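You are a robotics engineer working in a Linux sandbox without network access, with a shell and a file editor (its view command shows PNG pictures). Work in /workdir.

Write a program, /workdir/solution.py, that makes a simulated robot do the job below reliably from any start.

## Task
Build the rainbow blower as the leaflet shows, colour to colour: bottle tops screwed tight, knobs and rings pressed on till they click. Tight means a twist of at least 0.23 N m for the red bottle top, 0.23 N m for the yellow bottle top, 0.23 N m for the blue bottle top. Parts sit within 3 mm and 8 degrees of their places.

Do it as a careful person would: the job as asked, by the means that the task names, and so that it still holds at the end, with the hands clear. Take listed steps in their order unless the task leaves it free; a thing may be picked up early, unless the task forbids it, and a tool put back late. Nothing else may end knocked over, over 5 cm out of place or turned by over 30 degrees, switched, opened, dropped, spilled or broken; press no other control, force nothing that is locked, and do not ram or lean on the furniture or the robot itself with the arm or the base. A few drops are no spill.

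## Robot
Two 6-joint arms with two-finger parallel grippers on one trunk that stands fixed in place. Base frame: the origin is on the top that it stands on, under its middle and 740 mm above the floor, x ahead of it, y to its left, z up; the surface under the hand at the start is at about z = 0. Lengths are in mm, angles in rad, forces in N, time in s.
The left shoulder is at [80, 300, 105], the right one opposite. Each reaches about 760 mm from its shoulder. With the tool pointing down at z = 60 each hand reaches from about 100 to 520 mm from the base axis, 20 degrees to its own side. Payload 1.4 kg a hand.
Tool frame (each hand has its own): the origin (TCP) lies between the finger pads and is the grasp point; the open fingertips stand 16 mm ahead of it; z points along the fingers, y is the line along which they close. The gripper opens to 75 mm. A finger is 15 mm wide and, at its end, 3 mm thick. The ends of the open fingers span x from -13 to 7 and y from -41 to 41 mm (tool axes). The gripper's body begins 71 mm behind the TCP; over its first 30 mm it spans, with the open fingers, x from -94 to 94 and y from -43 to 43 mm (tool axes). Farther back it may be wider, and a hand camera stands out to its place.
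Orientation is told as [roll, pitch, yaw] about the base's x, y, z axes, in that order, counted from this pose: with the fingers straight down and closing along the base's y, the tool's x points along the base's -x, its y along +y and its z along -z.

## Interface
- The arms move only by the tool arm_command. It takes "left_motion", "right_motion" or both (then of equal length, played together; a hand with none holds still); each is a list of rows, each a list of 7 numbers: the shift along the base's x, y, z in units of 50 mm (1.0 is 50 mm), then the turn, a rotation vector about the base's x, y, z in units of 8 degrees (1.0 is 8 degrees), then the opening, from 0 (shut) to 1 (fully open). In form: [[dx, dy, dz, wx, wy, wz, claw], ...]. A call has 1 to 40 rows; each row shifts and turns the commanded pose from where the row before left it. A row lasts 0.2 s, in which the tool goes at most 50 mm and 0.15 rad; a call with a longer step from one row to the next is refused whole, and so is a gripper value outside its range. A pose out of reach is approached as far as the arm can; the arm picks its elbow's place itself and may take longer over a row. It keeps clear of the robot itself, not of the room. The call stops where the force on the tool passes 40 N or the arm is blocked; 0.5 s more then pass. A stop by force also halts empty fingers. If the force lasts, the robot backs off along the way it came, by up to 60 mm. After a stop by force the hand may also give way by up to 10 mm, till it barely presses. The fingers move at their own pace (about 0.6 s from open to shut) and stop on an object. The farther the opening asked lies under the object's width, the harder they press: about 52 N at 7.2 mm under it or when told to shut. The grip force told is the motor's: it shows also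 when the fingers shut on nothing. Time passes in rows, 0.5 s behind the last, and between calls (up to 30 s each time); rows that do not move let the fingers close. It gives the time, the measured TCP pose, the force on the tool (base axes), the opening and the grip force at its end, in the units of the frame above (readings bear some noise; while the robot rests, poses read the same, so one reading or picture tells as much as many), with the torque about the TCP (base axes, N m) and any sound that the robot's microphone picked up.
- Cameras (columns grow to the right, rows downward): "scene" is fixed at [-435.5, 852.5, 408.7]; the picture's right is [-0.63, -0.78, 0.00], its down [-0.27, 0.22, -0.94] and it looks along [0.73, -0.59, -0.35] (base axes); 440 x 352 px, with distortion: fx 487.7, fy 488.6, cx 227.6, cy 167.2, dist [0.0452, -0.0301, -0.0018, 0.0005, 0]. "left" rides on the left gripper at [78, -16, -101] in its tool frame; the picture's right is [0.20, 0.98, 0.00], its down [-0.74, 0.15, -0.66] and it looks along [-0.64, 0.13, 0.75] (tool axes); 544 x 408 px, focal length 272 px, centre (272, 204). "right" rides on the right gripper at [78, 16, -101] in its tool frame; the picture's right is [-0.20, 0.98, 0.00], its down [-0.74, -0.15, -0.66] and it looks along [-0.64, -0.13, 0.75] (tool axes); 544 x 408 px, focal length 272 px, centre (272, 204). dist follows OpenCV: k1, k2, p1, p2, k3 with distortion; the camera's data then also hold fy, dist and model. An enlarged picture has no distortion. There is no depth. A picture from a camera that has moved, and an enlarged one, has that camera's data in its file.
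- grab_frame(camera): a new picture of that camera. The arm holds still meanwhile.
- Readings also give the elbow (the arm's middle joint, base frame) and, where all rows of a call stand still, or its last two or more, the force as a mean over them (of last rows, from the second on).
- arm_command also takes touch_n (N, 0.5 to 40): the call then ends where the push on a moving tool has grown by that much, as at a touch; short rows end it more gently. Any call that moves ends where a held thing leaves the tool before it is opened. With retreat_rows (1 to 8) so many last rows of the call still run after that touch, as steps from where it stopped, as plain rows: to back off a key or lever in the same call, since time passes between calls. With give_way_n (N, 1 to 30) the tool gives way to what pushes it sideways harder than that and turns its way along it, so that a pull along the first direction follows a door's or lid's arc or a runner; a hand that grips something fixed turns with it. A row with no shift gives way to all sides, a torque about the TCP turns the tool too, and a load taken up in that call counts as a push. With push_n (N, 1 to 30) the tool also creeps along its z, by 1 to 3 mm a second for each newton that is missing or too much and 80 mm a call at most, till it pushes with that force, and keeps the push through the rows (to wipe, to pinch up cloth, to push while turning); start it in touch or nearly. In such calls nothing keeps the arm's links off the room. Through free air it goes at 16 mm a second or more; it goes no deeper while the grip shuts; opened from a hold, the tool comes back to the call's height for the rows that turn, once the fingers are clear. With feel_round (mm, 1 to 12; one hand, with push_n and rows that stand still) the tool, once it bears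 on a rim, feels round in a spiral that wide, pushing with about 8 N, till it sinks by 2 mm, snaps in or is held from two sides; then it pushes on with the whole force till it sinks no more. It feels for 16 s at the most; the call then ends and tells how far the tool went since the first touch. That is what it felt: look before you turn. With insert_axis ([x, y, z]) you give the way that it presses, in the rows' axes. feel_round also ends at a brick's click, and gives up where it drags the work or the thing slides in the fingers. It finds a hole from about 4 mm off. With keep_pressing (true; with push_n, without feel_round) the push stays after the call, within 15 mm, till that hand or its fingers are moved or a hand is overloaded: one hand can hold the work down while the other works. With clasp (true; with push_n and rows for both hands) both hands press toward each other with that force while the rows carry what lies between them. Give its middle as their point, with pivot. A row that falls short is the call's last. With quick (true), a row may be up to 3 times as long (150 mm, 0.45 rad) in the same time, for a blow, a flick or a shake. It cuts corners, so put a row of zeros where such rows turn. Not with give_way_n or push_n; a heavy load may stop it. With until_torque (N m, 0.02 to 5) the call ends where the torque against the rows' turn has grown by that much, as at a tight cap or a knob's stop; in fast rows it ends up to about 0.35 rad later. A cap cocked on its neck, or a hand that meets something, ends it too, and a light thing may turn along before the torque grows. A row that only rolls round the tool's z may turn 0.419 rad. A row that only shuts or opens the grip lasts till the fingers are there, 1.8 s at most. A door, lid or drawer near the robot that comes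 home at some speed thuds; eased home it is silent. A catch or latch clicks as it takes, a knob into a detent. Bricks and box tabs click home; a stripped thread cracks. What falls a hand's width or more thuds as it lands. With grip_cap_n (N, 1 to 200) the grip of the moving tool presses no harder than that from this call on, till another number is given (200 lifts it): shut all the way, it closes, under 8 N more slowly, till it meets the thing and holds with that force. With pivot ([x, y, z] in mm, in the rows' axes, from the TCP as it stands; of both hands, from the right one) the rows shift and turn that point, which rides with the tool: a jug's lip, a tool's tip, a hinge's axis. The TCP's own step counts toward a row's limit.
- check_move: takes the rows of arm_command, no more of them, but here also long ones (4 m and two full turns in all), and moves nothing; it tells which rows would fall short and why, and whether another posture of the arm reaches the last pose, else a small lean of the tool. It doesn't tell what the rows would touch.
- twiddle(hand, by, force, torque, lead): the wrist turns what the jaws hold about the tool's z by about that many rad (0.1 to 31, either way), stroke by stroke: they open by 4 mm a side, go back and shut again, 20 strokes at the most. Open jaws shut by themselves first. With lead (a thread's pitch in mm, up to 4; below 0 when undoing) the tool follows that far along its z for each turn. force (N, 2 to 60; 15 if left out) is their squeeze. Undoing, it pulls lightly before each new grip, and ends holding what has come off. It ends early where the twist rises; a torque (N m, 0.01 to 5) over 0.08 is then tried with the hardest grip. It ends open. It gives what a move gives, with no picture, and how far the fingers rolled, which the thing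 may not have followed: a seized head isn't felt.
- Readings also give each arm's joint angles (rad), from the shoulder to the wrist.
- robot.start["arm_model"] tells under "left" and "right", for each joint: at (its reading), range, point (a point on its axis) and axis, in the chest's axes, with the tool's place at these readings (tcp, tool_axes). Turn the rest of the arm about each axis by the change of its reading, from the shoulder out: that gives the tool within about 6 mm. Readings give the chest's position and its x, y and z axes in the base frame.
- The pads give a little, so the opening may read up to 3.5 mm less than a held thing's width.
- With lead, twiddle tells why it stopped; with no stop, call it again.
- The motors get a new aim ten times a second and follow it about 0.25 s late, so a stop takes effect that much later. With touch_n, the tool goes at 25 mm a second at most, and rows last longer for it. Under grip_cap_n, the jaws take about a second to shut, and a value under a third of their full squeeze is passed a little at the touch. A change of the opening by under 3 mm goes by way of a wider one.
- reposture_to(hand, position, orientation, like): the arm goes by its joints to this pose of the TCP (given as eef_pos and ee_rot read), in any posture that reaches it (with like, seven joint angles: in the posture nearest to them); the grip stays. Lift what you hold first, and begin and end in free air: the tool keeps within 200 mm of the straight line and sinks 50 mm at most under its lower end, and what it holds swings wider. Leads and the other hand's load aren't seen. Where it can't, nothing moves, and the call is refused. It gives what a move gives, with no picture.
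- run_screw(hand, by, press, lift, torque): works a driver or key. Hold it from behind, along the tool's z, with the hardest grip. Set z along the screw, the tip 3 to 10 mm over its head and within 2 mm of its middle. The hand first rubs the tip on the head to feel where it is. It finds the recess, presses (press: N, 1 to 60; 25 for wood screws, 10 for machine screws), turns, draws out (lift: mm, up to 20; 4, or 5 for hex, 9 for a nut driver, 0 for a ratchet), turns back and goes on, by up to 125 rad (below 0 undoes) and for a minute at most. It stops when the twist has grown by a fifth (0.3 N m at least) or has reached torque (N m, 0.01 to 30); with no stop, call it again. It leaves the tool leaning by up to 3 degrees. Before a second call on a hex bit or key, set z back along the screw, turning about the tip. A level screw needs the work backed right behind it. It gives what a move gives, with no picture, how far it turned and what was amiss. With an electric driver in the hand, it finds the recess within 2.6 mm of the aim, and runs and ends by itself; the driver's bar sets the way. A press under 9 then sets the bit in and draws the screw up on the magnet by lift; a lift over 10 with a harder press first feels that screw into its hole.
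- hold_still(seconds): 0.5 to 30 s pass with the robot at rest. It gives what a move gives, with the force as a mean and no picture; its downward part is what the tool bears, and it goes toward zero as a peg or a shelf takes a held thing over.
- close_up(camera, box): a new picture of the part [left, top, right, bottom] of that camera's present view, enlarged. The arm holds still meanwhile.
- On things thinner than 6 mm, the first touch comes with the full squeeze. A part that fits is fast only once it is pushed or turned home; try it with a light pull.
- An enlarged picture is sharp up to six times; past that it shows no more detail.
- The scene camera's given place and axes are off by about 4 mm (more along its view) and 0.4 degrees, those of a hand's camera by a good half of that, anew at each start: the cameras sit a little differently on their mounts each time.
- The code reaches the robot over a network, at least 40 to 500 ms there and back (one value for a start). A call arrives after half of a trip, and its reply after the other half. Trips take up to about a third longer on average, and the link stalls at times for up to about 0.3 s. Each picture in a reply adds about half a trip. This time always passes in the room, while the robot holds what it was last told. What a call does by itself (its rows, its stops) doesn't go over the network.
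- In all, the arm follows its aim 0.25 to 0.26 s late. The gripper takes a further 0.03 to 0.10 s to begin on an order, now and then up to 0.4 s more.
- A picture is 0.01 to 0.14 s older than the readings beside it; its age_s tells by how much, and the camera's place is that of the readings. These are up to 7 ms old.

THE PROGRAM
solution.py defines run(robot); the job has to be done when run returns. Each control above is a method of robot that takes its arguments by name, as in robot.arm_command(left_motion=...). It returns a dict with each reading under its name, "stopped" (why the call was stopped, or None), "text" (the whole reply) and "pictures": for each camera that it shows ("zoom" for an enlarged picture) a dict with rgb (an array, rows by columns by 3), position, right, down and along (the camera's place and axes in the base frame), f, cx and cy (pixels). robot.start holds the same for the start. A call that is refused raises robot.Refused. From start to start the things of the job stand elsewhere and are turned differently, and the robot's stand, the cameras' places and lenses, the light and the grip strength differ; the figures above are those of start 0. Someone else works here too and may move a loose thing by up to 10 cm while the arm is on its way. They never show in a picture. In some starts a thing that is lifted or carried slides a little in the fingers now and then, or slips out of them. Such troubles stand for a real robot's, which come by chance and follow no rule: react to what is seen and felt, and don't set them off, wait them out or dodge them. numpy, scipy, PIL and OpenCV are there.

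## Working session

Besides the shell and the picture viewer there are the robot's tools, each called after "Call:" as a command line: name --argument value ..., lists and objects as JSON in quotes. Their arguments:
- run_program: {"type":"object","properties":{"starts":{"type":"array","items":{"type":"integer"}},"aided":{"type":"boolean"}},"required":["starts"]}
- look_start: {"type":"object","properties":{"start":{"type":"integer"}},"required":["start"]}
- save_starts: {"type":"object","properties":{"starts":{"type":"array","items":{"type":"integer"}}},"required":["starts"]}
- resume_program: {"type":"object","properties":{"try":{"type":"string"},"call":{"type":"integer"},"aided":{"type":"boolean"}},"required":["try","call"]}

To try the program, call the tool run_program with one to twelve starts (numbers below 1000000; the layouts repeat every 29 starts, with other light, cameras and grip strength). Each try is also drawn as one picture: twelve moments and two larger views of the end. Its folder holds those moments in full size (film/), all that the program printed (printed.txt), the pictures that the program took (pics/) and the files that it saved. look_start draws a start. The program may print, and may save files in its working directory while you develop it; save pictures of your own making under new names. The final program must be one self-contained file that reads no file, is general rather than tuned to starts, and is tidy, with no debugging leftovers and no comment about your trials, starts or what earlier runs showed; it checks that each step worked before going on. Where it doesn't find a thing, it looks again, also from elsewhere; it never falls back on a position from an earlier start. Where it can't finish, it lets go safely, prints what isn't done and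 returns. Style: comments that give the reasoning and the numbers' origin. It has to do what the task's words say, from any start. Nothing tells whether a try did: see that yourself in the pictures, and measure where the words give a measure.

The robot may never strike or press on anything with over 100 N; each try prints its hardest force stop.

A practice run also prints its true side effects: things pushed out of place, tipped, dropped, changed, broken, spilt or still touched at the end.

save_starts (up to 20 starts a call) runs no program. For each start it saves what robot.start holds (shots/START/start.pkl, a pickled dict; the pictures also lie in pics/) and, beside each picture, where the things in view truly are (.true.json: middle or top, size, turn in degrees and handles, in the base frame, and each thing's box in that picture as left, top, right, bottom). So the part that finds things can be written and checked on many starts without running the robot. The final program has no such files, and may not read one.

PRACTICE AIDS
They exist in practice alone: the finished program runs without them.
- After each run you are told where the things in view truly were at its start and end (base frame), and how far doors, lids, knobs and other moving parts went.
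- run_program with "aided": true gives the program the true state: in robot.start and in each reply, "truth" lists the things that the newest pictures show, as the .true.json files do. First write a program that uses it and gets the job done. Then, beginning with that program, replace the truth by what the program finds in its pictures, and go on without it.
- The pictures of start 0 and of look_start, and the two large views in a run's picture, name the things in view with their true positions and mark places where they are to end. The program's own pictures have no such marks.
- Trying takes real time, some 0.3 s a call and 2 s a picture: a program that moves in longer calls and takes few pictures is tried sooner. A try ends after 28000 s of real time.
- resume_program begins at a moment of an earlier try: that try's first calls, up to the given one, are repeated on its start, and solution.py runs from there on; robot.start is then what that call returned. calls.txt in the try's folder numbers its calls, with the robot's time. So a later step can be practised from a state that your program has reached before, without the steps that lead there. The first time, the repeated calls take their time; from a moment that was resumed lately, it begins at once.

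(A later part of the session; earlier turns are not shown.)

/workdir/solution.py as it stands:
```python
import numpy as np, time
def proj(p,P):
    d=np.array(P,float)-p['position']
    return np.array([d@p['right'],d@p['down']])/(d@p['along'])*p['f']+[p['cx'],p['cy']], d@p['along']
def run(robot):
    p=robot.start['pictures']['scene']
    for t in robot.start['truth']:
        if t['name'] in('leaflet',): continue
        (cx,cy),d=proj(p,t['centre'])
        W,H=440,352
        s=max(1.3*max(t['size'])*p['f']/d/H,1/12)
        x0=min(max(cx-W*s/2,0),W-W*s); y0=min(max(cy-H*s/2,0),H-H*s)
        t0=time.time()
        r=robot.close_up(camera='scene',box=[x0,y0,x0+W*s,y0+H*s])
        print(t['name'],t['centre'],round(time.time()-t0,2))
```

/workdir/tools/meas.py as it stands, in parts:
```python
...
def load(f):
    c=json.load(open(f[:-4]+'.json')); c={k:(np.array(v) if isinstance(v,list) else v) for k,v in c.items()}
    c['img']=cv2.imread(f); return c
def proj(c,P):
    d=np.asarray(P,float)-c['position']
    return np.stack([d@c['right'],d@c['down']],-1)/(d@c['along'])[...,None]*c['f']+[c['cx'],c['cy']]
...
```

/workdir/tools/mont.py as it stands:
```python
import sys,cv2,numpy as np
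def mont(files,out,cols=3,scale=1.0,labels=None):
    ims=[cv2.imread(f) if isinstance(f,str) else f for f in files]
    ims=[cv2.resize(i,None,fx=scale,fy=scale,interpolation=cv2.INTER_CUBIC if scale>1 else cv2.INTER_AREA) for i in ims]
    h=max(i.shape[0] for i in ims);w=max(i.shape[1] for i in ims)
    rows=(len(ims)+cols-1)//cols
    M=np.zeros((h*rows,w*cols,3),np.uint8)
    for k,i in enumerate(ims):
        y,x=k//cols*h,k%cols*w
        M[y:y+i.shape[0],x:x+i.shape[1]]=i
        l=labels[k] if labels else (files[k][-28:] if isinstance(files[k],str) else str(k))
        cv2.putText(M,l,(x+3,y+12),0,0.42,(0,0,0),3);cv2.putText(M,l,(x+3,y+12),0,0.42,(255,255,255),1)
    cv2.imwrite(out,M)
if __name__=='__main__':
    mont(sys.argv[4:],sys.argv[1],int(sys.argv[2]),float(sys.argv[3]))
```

View /workdir/view/a.png

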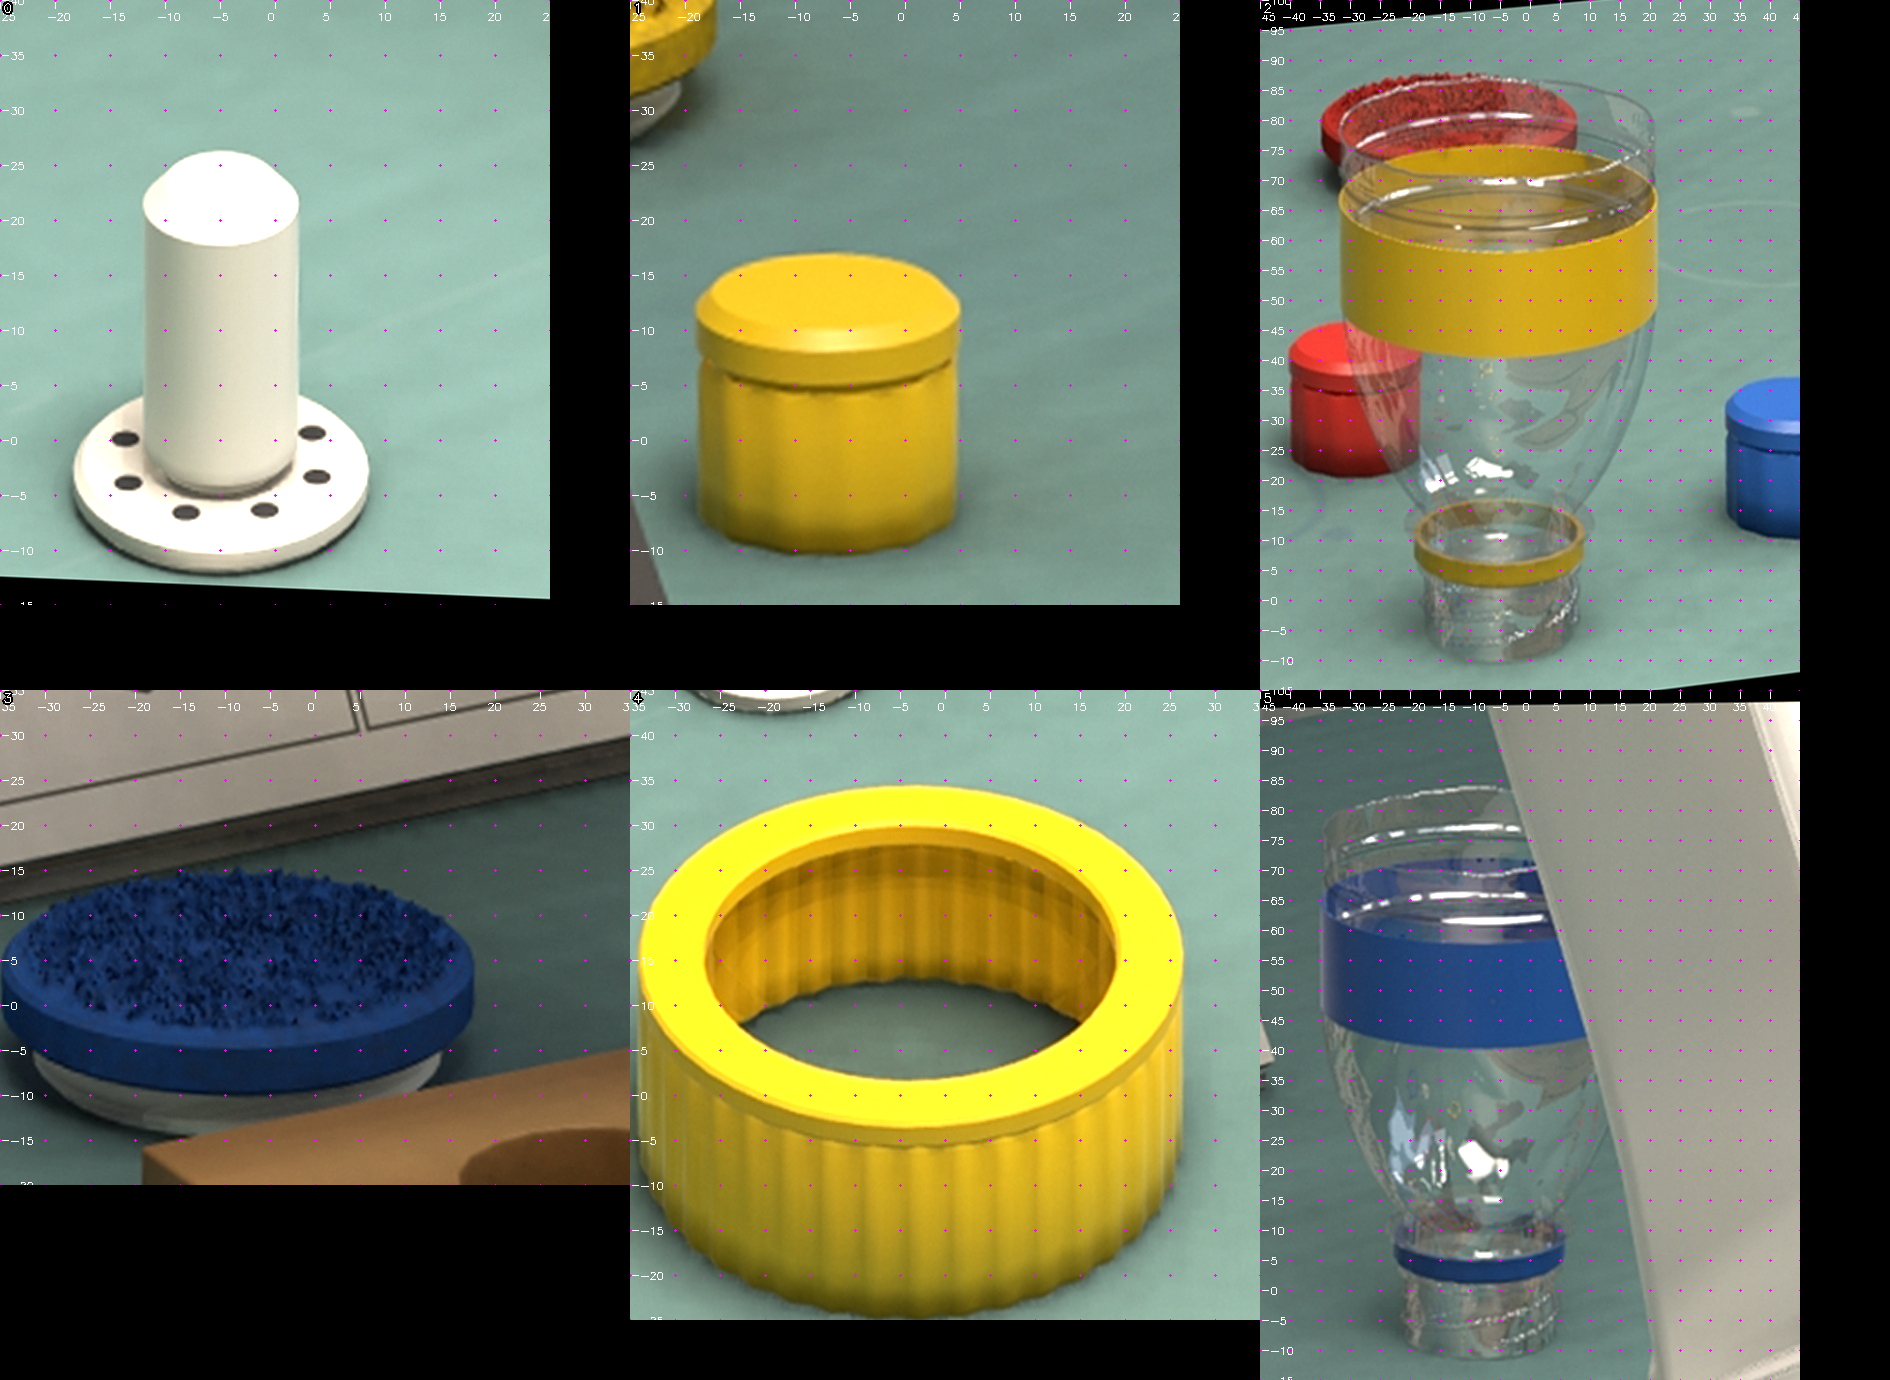

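```bash
cd /workdir; cat >> tools/meas.py <<'E'
def topview(c,xy,yaw,z,xr,yr,s=6):
    a=np.radians(yaw);ex=np.array([np.cos(a),np.sin(a),0]);ey=np.array([-np.sin(a),np.cos(a),0])
    u,v=np.meshgrid(np.arange(xr[0],xr[1],1/s),np.arange(yr[1],yr[0],-1/s))
    P=np.array([xy[0],xy[1],z])+u[...,None]*ex+v[...,None]*ey
    m=proj(c,P).astype(np.float32)-0.5
    im=cv2.remap(c['img'],m[...,0],m[...,1],cv2.INTER_CUBIC)
    for k in range(xr[0],xr[1]+1,10):
        x=int((k-xr[0])*s);cv2.putText(im,str(k),(x-8,20),0,.35,(255,255,255))
        for j in range(yr[0],yr[1]+1,10):
            y=int((yr[1]-j)*s);cv2.putText(im,str(j),(4,y+4),0,.35,(255,255,255));cv2.circle(im,(x,y),1,(255,0,255),-1)
    return im
E
cat > /tmp/m.py <<'E'
import sys;sys.path.insert(0,'tools')
from meas import *;from mont import mont
c=load('runs/003_start6/pics/008_zoom.png')
ims=[topview(c,(326,100),-88,32,(-160,160),(-80,80),5.5),topview(c,(326,100),-88,46,(-160,160),(-80,80),5.5)]
mont(ims,'view/a.png',1)
E
python3 /tmp/m.py; python3 - <<'E'
import json,glob
S={}
for f in glob.glob('/workdir/shots/*/pics/*.true.json'):
    for t in json.load(open(f))['things']: S.setdefault(t['name'],set()).add((tuple(t['size']),t['tilt'],tuple(t['foot_top_z'])))
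for k,v in S.items(): print(k,v)
E
```

```text
air box {((290.0, 120.0, 46.0), 0, (0.0, 46.0))}
check valve {((27.0, 27.0, 28.0), 0, (0.0, 28.0))}
red terry pad {((52.0, 52.0, 13.0), 0, (0.0, 13.0))}
yellow terry pad {((52.0, 52.0, 13.0), 0, (0.0, 13.0))}
blue terry pad {((52.0, 52.0, 13.0), 0, (0.0, 13.0))}
red bottle top {((53.0, 53.0, 84.0), 0, (0.0, 84.0)), ((53.0, 53.0, 84.0), 0, (6.0, 90.0))}
red clamp ring {((60.0, 60.0, 21.0), 0, (0.0, 21.0))}
yellow tap knob {((24.0, 24.0, 20.0), 0, (0.0, 20.0))}
yellow bottle top {((53.0, 53.0, 84.0), 0, (0.0, 84.0)), ((53.0, 53.0, 84.0), 32, (-11.0, 95.0))}
yellow clamp ring {((60.0, 60.0, 21.0), 0, (0.0, 21.0))}
blue tap knob {((24.0, 24.0, 20.0), 0, (0.0, 20.0))}
blue bottle top {((53.0, 53.0, 84.0), 0, (0.0, 84.0))}
blue clamp ring {((60.0, 60.0, 21.0), 0, (0.0, 21.0))}
bottle top holder {((250.0, 60.0, 21.0), 0, (0.0, 21.0))}
red tap knob {((24.0, 24.0, 20.0), 0, (0.0, 20.0))}
leaflet {((420.0, 193.0, 265.0), 0, (0.0, 265.0))}
```

View /workdir/view/a.png

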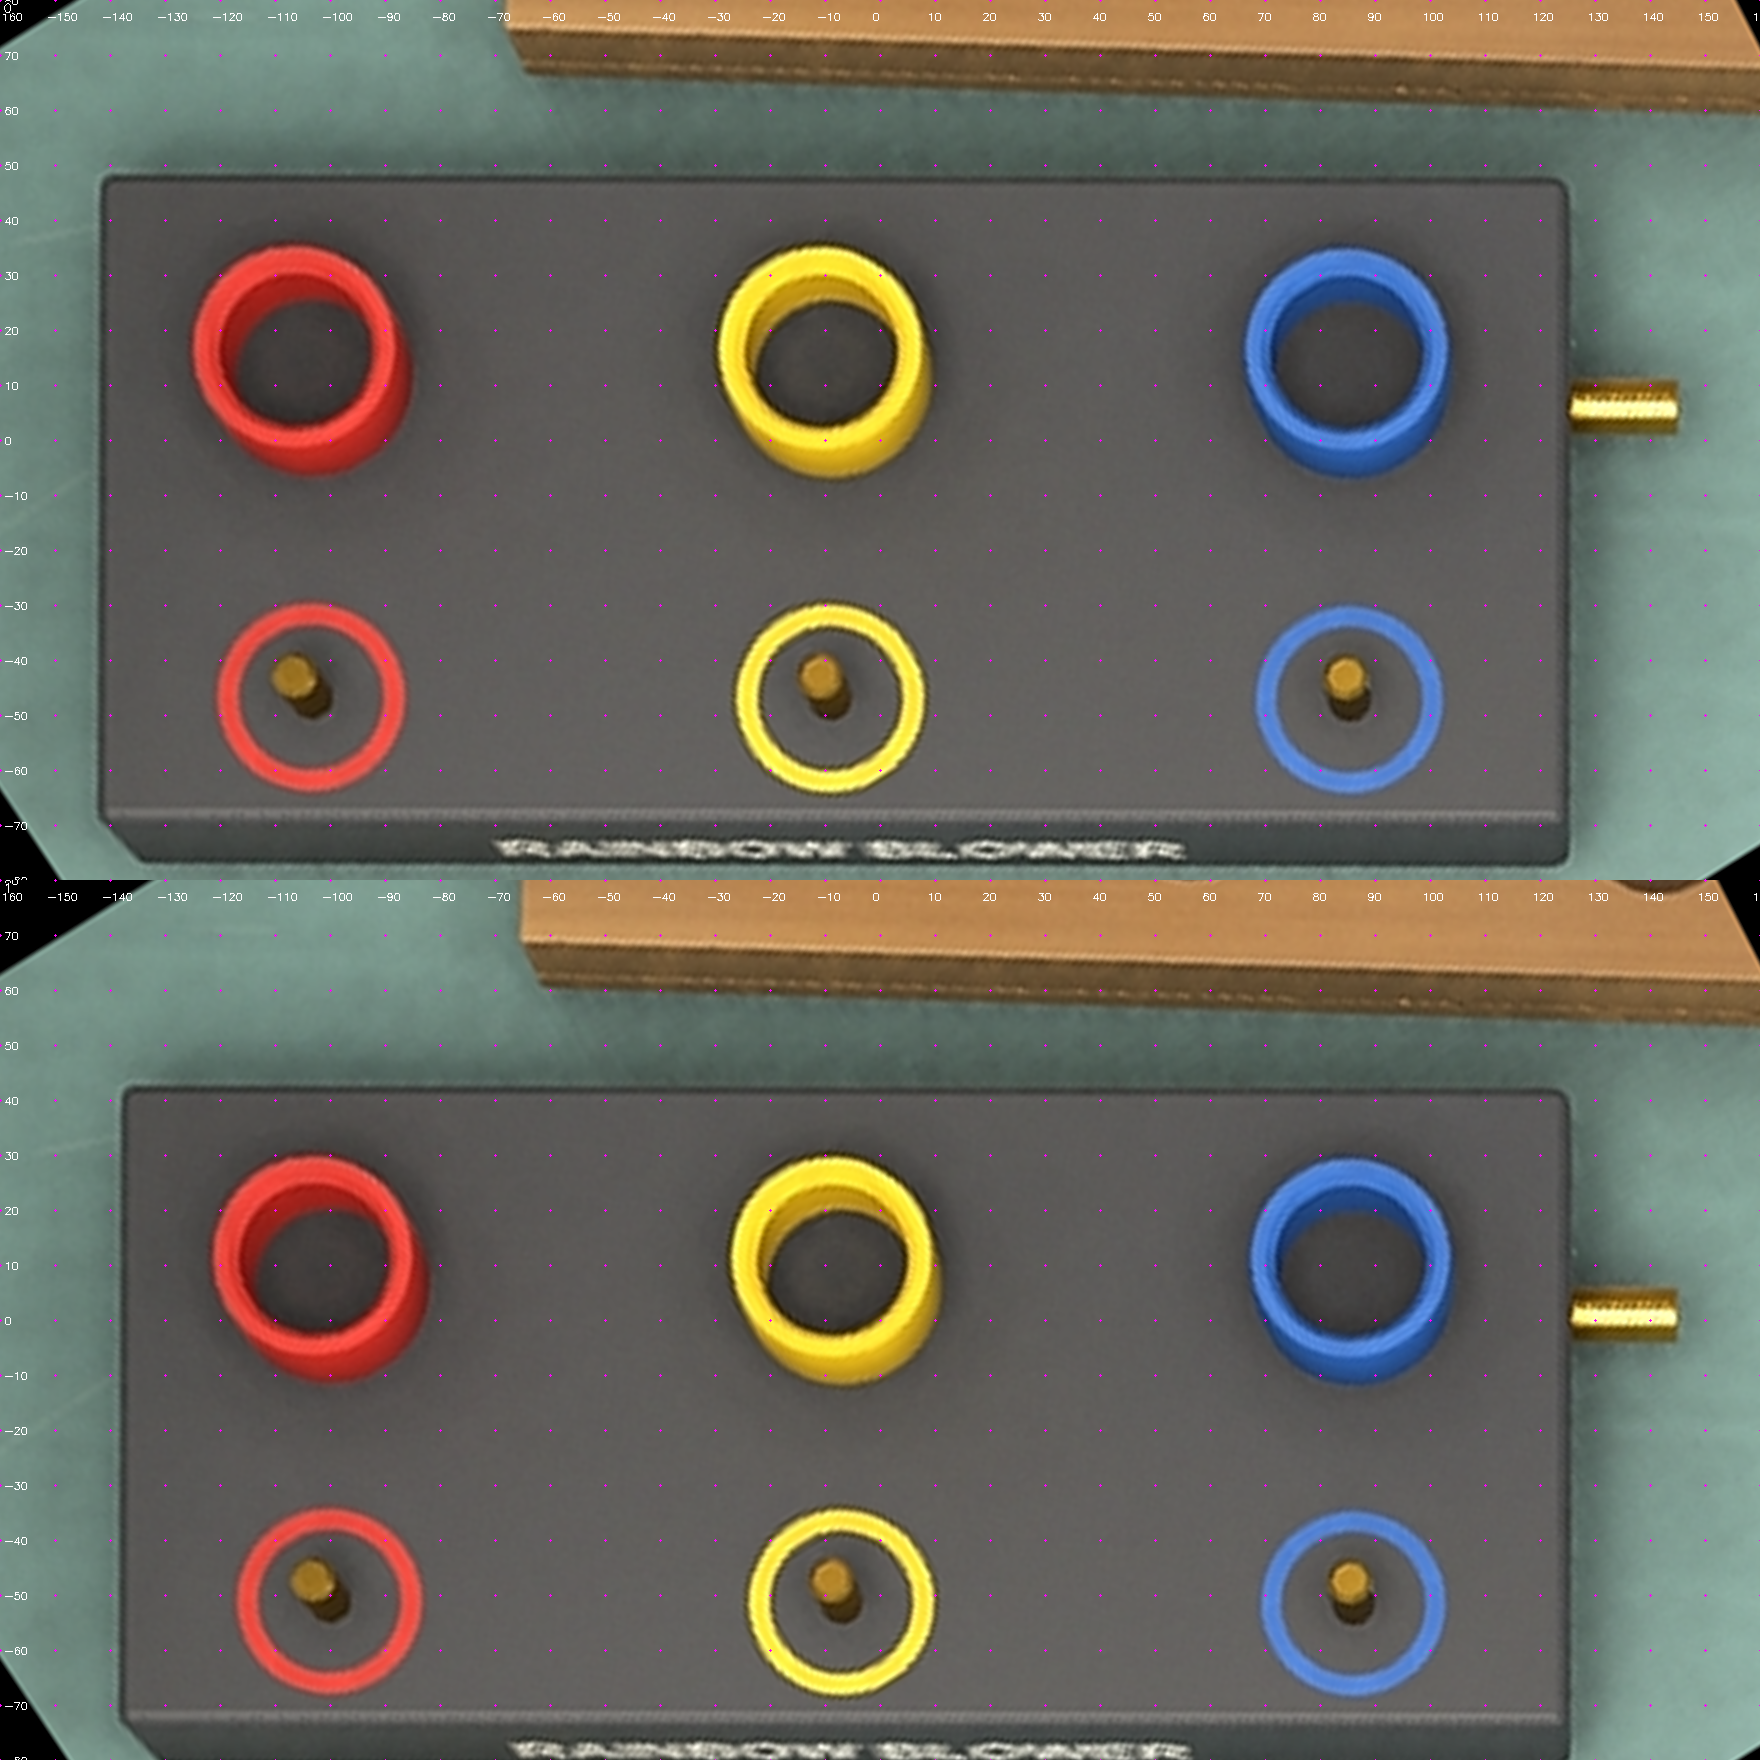

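```bash
cd /workdir; python3 - <<'E'
import json,glob
for f in sorted(glob.glob('/workdir/shots/*/pics/*.true.json')):
    for t in json.load(open(f))['things']:
        if t['tilt'] or t['foot_top_z'][0]!=0: print(f,t)
E
python3 tools/mont.py view/b.png 4 0.85 shots/{6..11}/pics/000_{left,right}.png
```

```text
/workdir/shots/4/pics/000_left.true.json {'name': 'red bottle top', 'centre': [436.0, -32.0, 48.0], 'size': [53.0, 53.0, 84.0], 'yaw': -94.0, 'tilt': 0, 'foot_top_z': [6.0, 90.0]}
/workdir/shots/4/pics/000_right.true.json {'name': 'red bottle top', 'centre': [436.0, -32.0, 48.0], 'size': [53.0, 53.0, 84.0], 'yaw': -94.0, 'tilt': 0, 'foot_top_z': [6.0, 90.0]}
/workdir/shots/4/pics/000_scene.true.json {'name': 'red bottle top', 'centre': [436.0, -32.0, 48.0], 'size': [53.0, 53.0, 84.0], 'yaw': -94.0, 'tilt': 0, 'foot_top_z': [6.0, 90.0], 'box': [277, 165, 287, 184]}
/workdir/shots/8/pics/000_left.true.json {'name': 'yellow bottle top', 'centre': [382.0, 157.0, 42.0], 'size': [53.0, 53.0, 84.0], 'yaw': -163.0, 'tilt': 32, 'foot_top_z': [-11.0, 95.0], 'box': [0, 0, 105, 84]}
/workdir/shots/8/pics/000_right.true.json {'name': 'yellow bottle top', 'centre': [382.0, 157.0, 42.0], 'size': [53.0, 53.0, 84.0], 'yaw': -163.0, 'tilt': 32, 'foot_top_z': [-11.0, 95.0]}
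/workdir/shots/8/pics/000_scene.true.json {'name': 'yellow bottle top', 'centre': [382.0, 157.0, 42.0], 'size': [53.0, 53.0, 84.0], 'yaw': -163.0, 'tilt': 32, 'foot_top_z': [-11.0, 95.0], 'box': [160, 177, 171, 209]}
```

View /workdir/view/b.png

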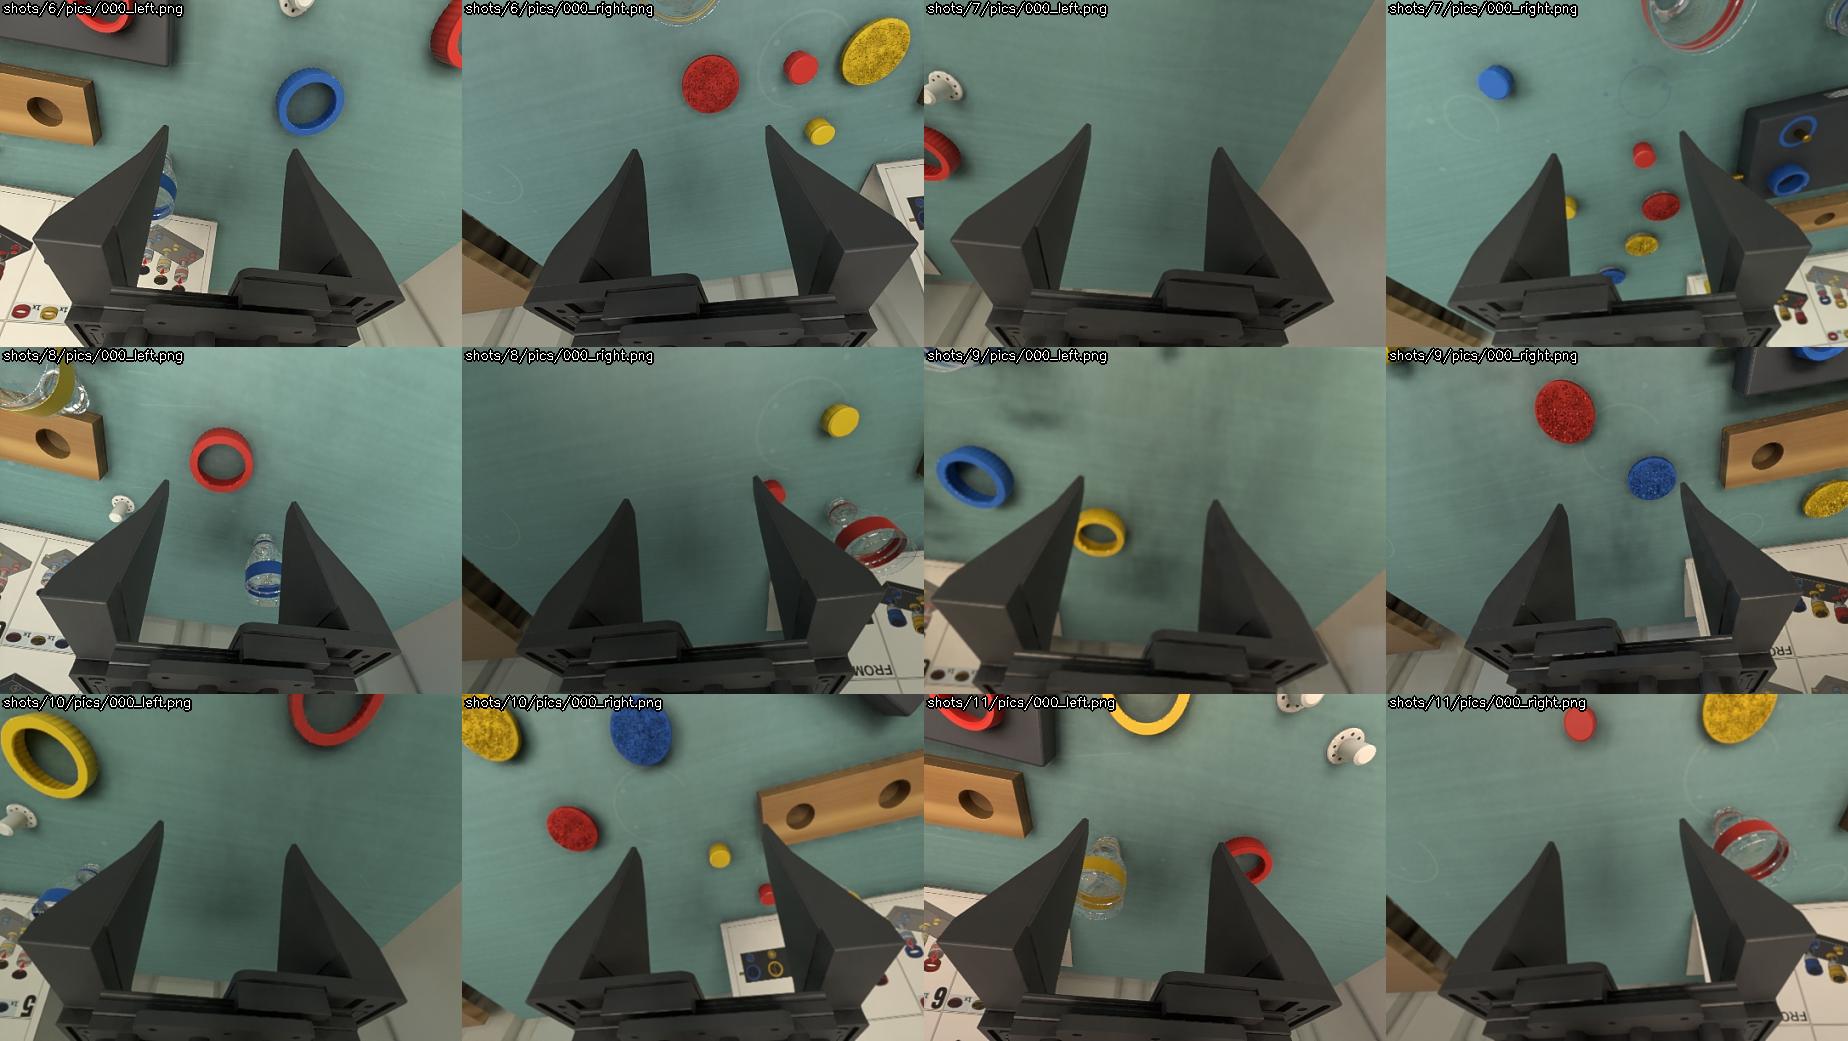

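Call:
save_starts --starts '[12,13,14,15,16,17,18,19,20,21]'

```text
shots/12: start.pkl, pics/000_scene.true.json, pics/000_right.true.json, pics/000_left.true.json
shots/13: start.pkl, pics/000_scene.true.json, pics/000_right.true.json, pics/000_left.true.json
shots/14: start.pkl, pics/000_scene.true.json, pics/000_right.true.json, pics/000_left.true.json
shots/15: start.pkl, pics/000_scene.true.json, pics/000_right.true.json, pics/000_left.true.json
shots/16: start.pkl, pics/000_scene.true.json, pics/000_right.true.json, pics/000_left.true.json
shots/17: start.pkl, pics/000_scene.true.json, pics/000_right.true.json, pics/000_left.true.json
shots/18: start.pkl, pics/000_scene.true.json, pics/000_right.true.json, pics/000_left.true.json
shots/19: start.pkl, pics/000_scene.true.json, pics/000_right.true.json, pics/000_left.true.json
shots/20: start.pkl, pics/000_scene.true.json, pics/000_right.true.json, pics/000_left.true.json
shots/21: start.pkl, pics/000_scene.true.json, pics/000_right.true.json, pics/000_left.true.json
```

```bash
cd /workdir; cat > tools/layout.py <<'E'
import json,cv2,numpy as np,sys
sys.path.insert(0,'tools')
from mont import mont
def things(s):
    T={}
    for c in ['scene','left','right']:
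        for t in json.load(open(f'shots/{s}/pics/000_{c}.true.json'))['things']: T[(t['name'],tuple(t['centre']))]=t
    return list(T.values())
def draw(TT,k=0.3):
    im=np.full((int(900*k),int(1560*k),3),90,np.uint8)
    P=lambda p:(int((780-p[1])*k),int((820-p[0])*k))
    for y in(300,-300):
        cv2.circle(im,P((60,y)),int(45*k),(0,0,0),-1);cv2.circle(im,P((60,y)),int(420*k),(120,120,120),1)
    for t in TT:
        n=t['name'];col={'red':(0,0,255),'yel':(0,220,255),'blu':(255,120,0),'che':(255,255,255),'air':(30,30,30),'bot':(60,120,170),'lea':(200,200,200)}[n[:3]]
        if n in('air box','leaflet','bottle top holder'):
            a=np.radians(t['yaw']);R=np.array([[np.cos(a),-np.sin(a)],[np.sin(a),np.cos(a)]])
            q=[P(np.array(t['centre'][:2])+R@np.array([i*t['size'][0]/2,j*t['size'][1]/2])) for i,j in((1,1),(1,-1),(-1,-1),(-1,1))]
            cv2.polylines(im,[np.array(q)],True,col,1)
        else:
            cv2.circle(im,P(t['centre']),int(t['size'][0]/2*k),col,1 if 'bottle' in n else 3 if 'ring' in n else -1)
            if 'bottle' in n: cv2.circle(im,P(t['centre']),3,col,-1)
            if t['tilt'] or t['foot_top_z'][0]: cv2.putText(im,f"{t['tilt']},{t['foot_top_z'][0]}",P(t['centre']),0,.45,(0,255,0))
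    return im
if __name__=='__main__':
    S=[int(a) for a in sys.argv[1:]]
    mont([draw(things(s)) for s in S],'view/a.png',4,labels=[str(s) for s in S])
    for s in S:
        for t in things(s):
            if t['tilt'] or t['foot_top_z'][0]!=0 or t['name']=='air box': print(s,t['name'],t['centre'],t['yaw'],t['tilt'],t['foot_top_z'])
E
python3 tools/layout.py $(seq 0 21); python3 tools/mont.py view/b.png 4 1 shots/{12..21}/pics/000_scene.png
```

```text
0 air box [309.0, 223.0, 23.0] -94.0 0 [0.0, 46.0]
1 air box [276.0, -40.0, 23.0] -95.0 0 [0.0, 46.0]
2 air box [317.0, 282.0, 23.0] -95.0 0 [0.0, 46.0]
3 air box [310.0, -147.0, 23.0] -98.0 0 [0.0, 46.0]
4 air box [308.0, -74.0, 23.0] -95.0 0 [0.0, 46.0]
4 red bottle top [436.0, -32.0, 48.0] -94.0 0 [6.0, 90.0]
5 air box [324.0, -128.0, 23.0] -96.0 0 [0.0, 46.0]
6 air box [326.0, 100.0, 23.0] -88.0 0 [0.0, 46.0]
7 air box [300.0, -260.0, 23.0] -90.0 0 [0.0, 46.0]
8 air box [300.0, 40.0, 23.0] -90.0 0 [0.0, 46.0]
8 yellow bottle top [382.0, 157.0, 42.0] -163.0 32 [-11.0, 95.0]
9 air box [324.0, -64.0, 23.0] -93.0 0 [0.0, 46.0]
10 air box [225.0, -76.0, 23.0] 141.0 0 [0.0, 46.0]
11 air box [328.0, 67.0, 23.0] -93.0 0 [0.0, 46.0]
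12 air box [198.0, -124.0, 23.0] 179.0 0 [0.0, 46.0]
13 air box [331.0, -12.0, 23.0] -91.0 0 [0.0, 46.0]
14 air box [319.0, -203.0, 23.0] -88.0 0 [0.0, 46.0]
15 air box [242.0, 69.0, 23.0] -91.0 0 [0.0, 46.0]
15 red bottle top [367.0, 7.0, 26.0] 145.0 90 [-5.0, 57.0]
16 air box [279.0, -174.0, 23.0] -88.0 0 [0.0, 46.0]
17 air box [300.0, 40.0, 23.0] -90.0 0 [0.0, 46.0]
18 air box [325.0, -19.0, 23.0] -93.0 0 [0.0, 46.0]
19 air box [317.0, -31.0, 23.0] -83.0 0 [0.0, 46.0]
20 air box [322.0, -163.0, 23.0] -92.0 0 [0.0, 46.0]
21 air box [195.0, 62.0, 23.0] -69.0 0 [0.0, 46.0]
21 red bottle top [398.0, 67.0, 48.0] -86.0 0 [6.0, 90.0]
```

View /workdir/view/a.png

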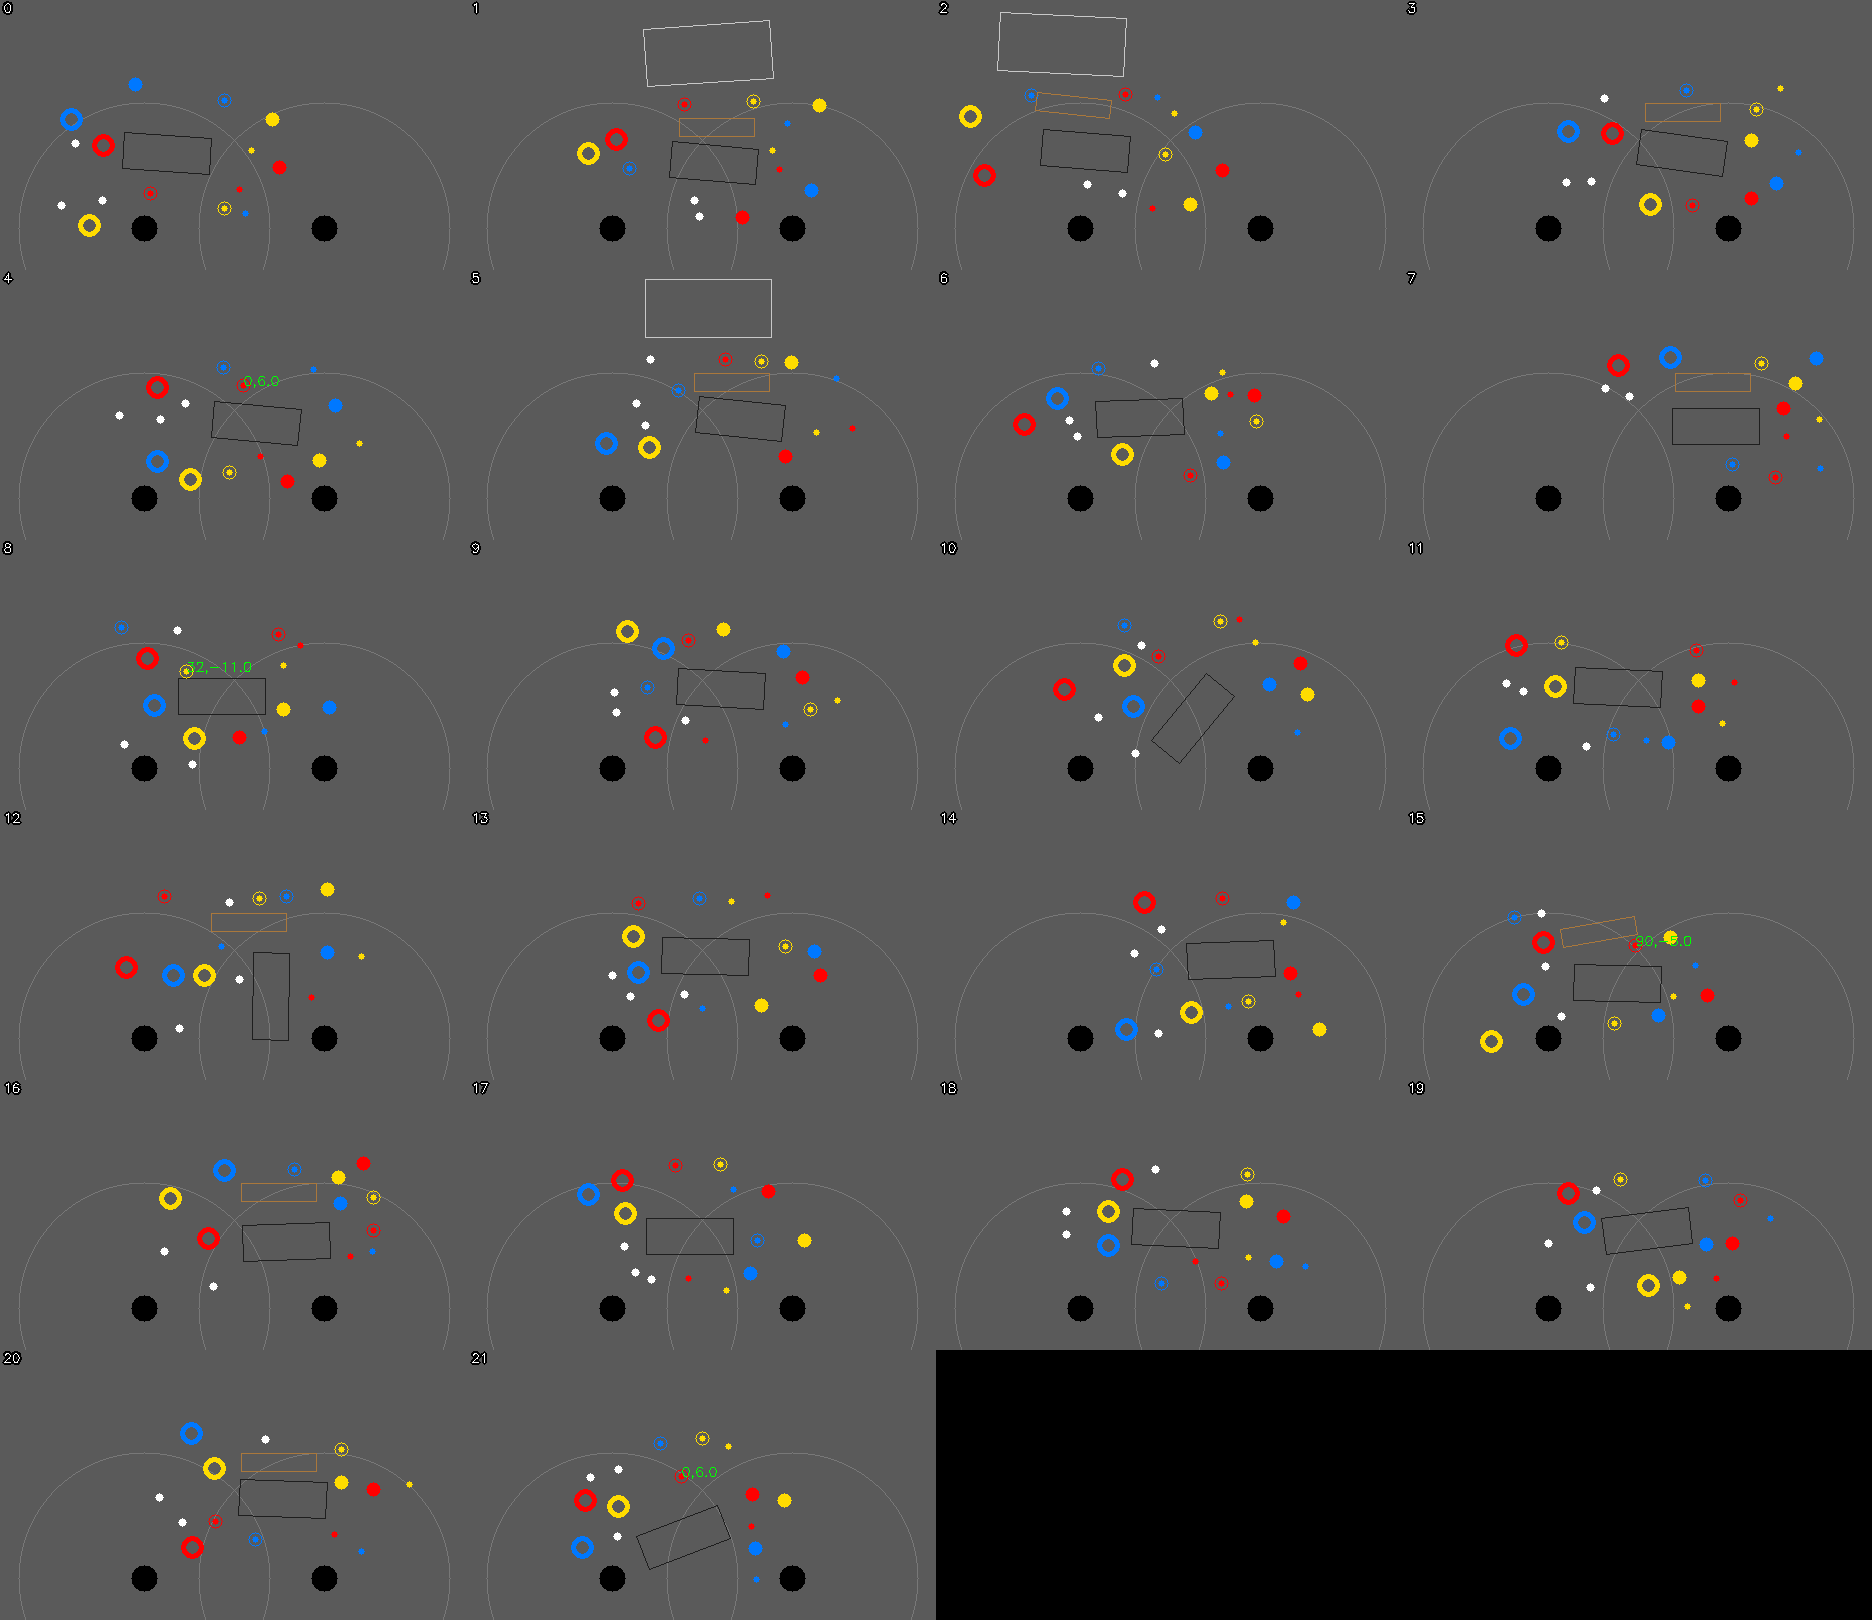

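View /workdir/view/b.png

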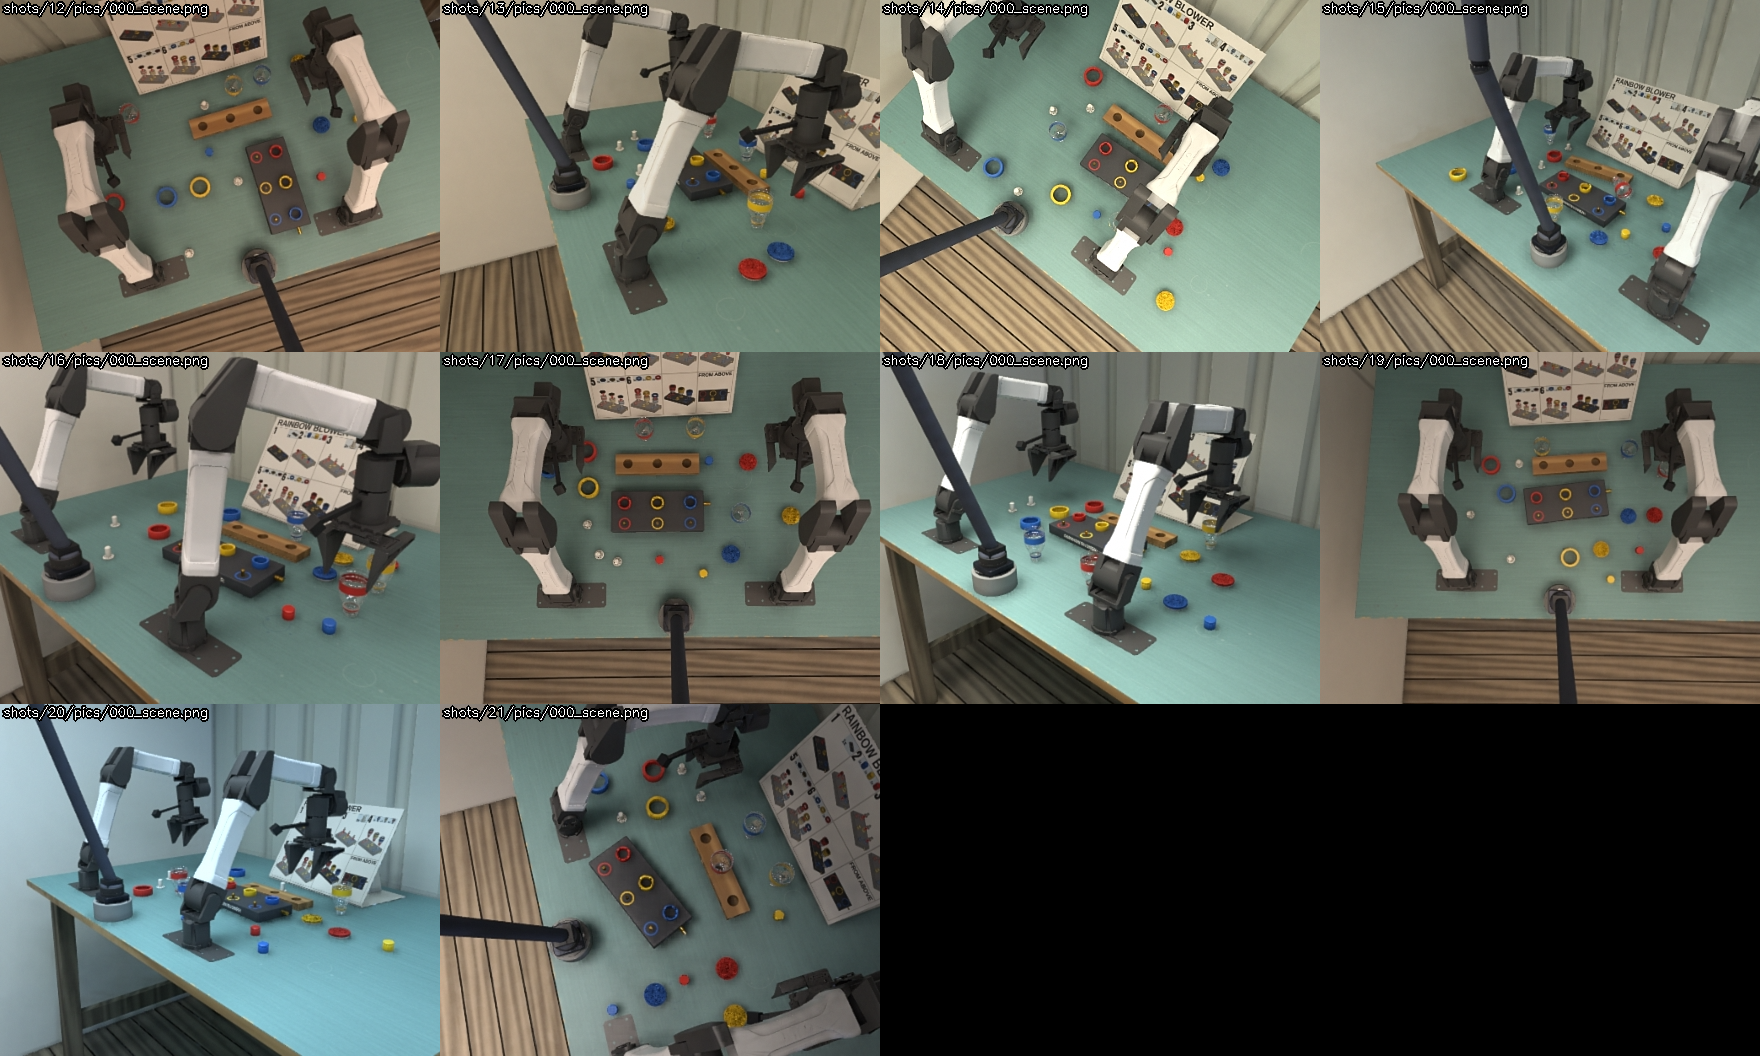

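```bash
cd /workdir; mkdir -p exp; cat > exp/base.py <<'E'
import json, time
import numpy as np
from scipy.spatial.transform import Rotation as Rot
DOWN=np.diag([-1.,1,-1])
def rv(v): return Rot.from_rotvec(v).as_matrix()
def lg(R): return Rot.from_matrix(R).as_rotvec()
BASE={'left':np.array([60.,300,0]),'right':np.array([60.,-300,0])}
def orient(side,p,q6=0,tilt=0):
    d=np.array(p)-BASE[side];az=np.arctan2(d[1],d[0])
    return rv([0,0,az])@rv([0,-np.radians(tilt),0])@rv([0,0,np.radians(q6)])@DOWN
class Bot:
    def __init__(s,robot):
        s.r=robot;s.last=robot.start;s.n=0;s.f=open('log.jsonl','w');s.np=0
        s.cmd={h:s.pose(h) for h in BASE};s.claw={h:1. for h in BASE}
    def pose(s,h):
        return np.array(s.last[h+'_eef_pos']),Rot.from_euler('xyz',s.last[h+'_ee_rot']).as_matrix()@DOWN
    def call(s,name,tag='',**k):
        t=time.time();r=getattr(s.r,name)(**k);s.n+=1
        if 'left_eef_pos' in r: s.last=r
        if r.get('pictures'): s.np+=1
        d={a:b for a,b in r.items() if a not in('pictures','text')}
        d.update(call=name,n=s.n,tag=tag,pic=s.np,real=time.time()-t,args={a:b for a,b in k.items() if 'motion' not in a},cmd={h:[s.cmd[h][0].tolist(),s.cmd[h][1].tolist()] for h in BASE},text=r['text'])
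        s.f.write(json.dumps(d,default=lambda o:o.tolist())+'\n');s.f.flush()
        return r
    def go(s,h,p,R=None,claw=None,speed=40,rest=1,tag='',**k):
        p0,R0=s.cmd[h];p=np.array(p,float);R=R0 if R is None else R
        if claw is not None: s.claw[h]=claw
        w=lg(R@R0.T);n=int(max(1,np.ceil(np.linalg.norm(p-p0)/speed),np.ceil(np.linalg.norm(w)/0.12)))
        rows=[[*((p-p0)/n/50),*(np.degrees(w)/n/8),s.claw[h]]]*n+[[0]*6+[s.claw[h]]]*rest
        s.cmd[h]=(p,R)
        r=s.call('arm_command',tag=tag,**{h+'_motion':[[float(x) for x in q] for q in rows]},**k)
        return r
    def show(s,h,tag=''):
        p,R=s.pose(h);r=s.last
        extra={k:v for k,v in r.items() if not k.startswith(('left_','right_','chest','left j','right j')) and k not in('text','pictures','truth','time_s') and v is not None}
        print(s.n,tag,'p',p,'err',np.round(p-s.cmd[h][0],1),np.round(np.degrees(lg(R@s.cmd[h][1].T)),1),'F',r[h+'_force'],'T',r[h+'_torque'],'open',r[h+'_opening'],r[h+'_gripper_force'],extra or '')
    def pic(s,h,tag=''): return s.call('grab_frame',tag=tag,camera=h)
E
cat exp/base.py - > solution.py <<'E'
def run(robot):
    b=Bot(robot);h='left'
    k=0
    for (x,y,z) in [(340,150,130),(345,110,90),(290,110,80),(350,200,120),(330,20,110),(380,120,120)]:
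        for q6,tilt in [(0,0),(50,0),(-50,0),(0,20),(95,0)]:
            if q6==95 and z<110: continue
            b.go(h,(x,y,z),orient(h,(x,y,z),q6,tilt),rest=2);b.show(h,f'{q6} {tilt}');b.pic(h)
    p=np.array([330,130,100.]);b.go(h,p,orient(h,p,0,0),rest=2);b.show(h);b.pic(h)
    for ax in range(3):
        for d in (1,1,1,2,2,-1,-1,-1,-2,-2,-2,-2,4):
            p=p+np.eye(3)[ax]*d;b.go(h,p,rest=1,tag=f'step{ax} {d}');b.show(h,f'step{ax} {d}');b.pic(h)
    print('done'+' '*2500)
E
```

```text
(no output)
```

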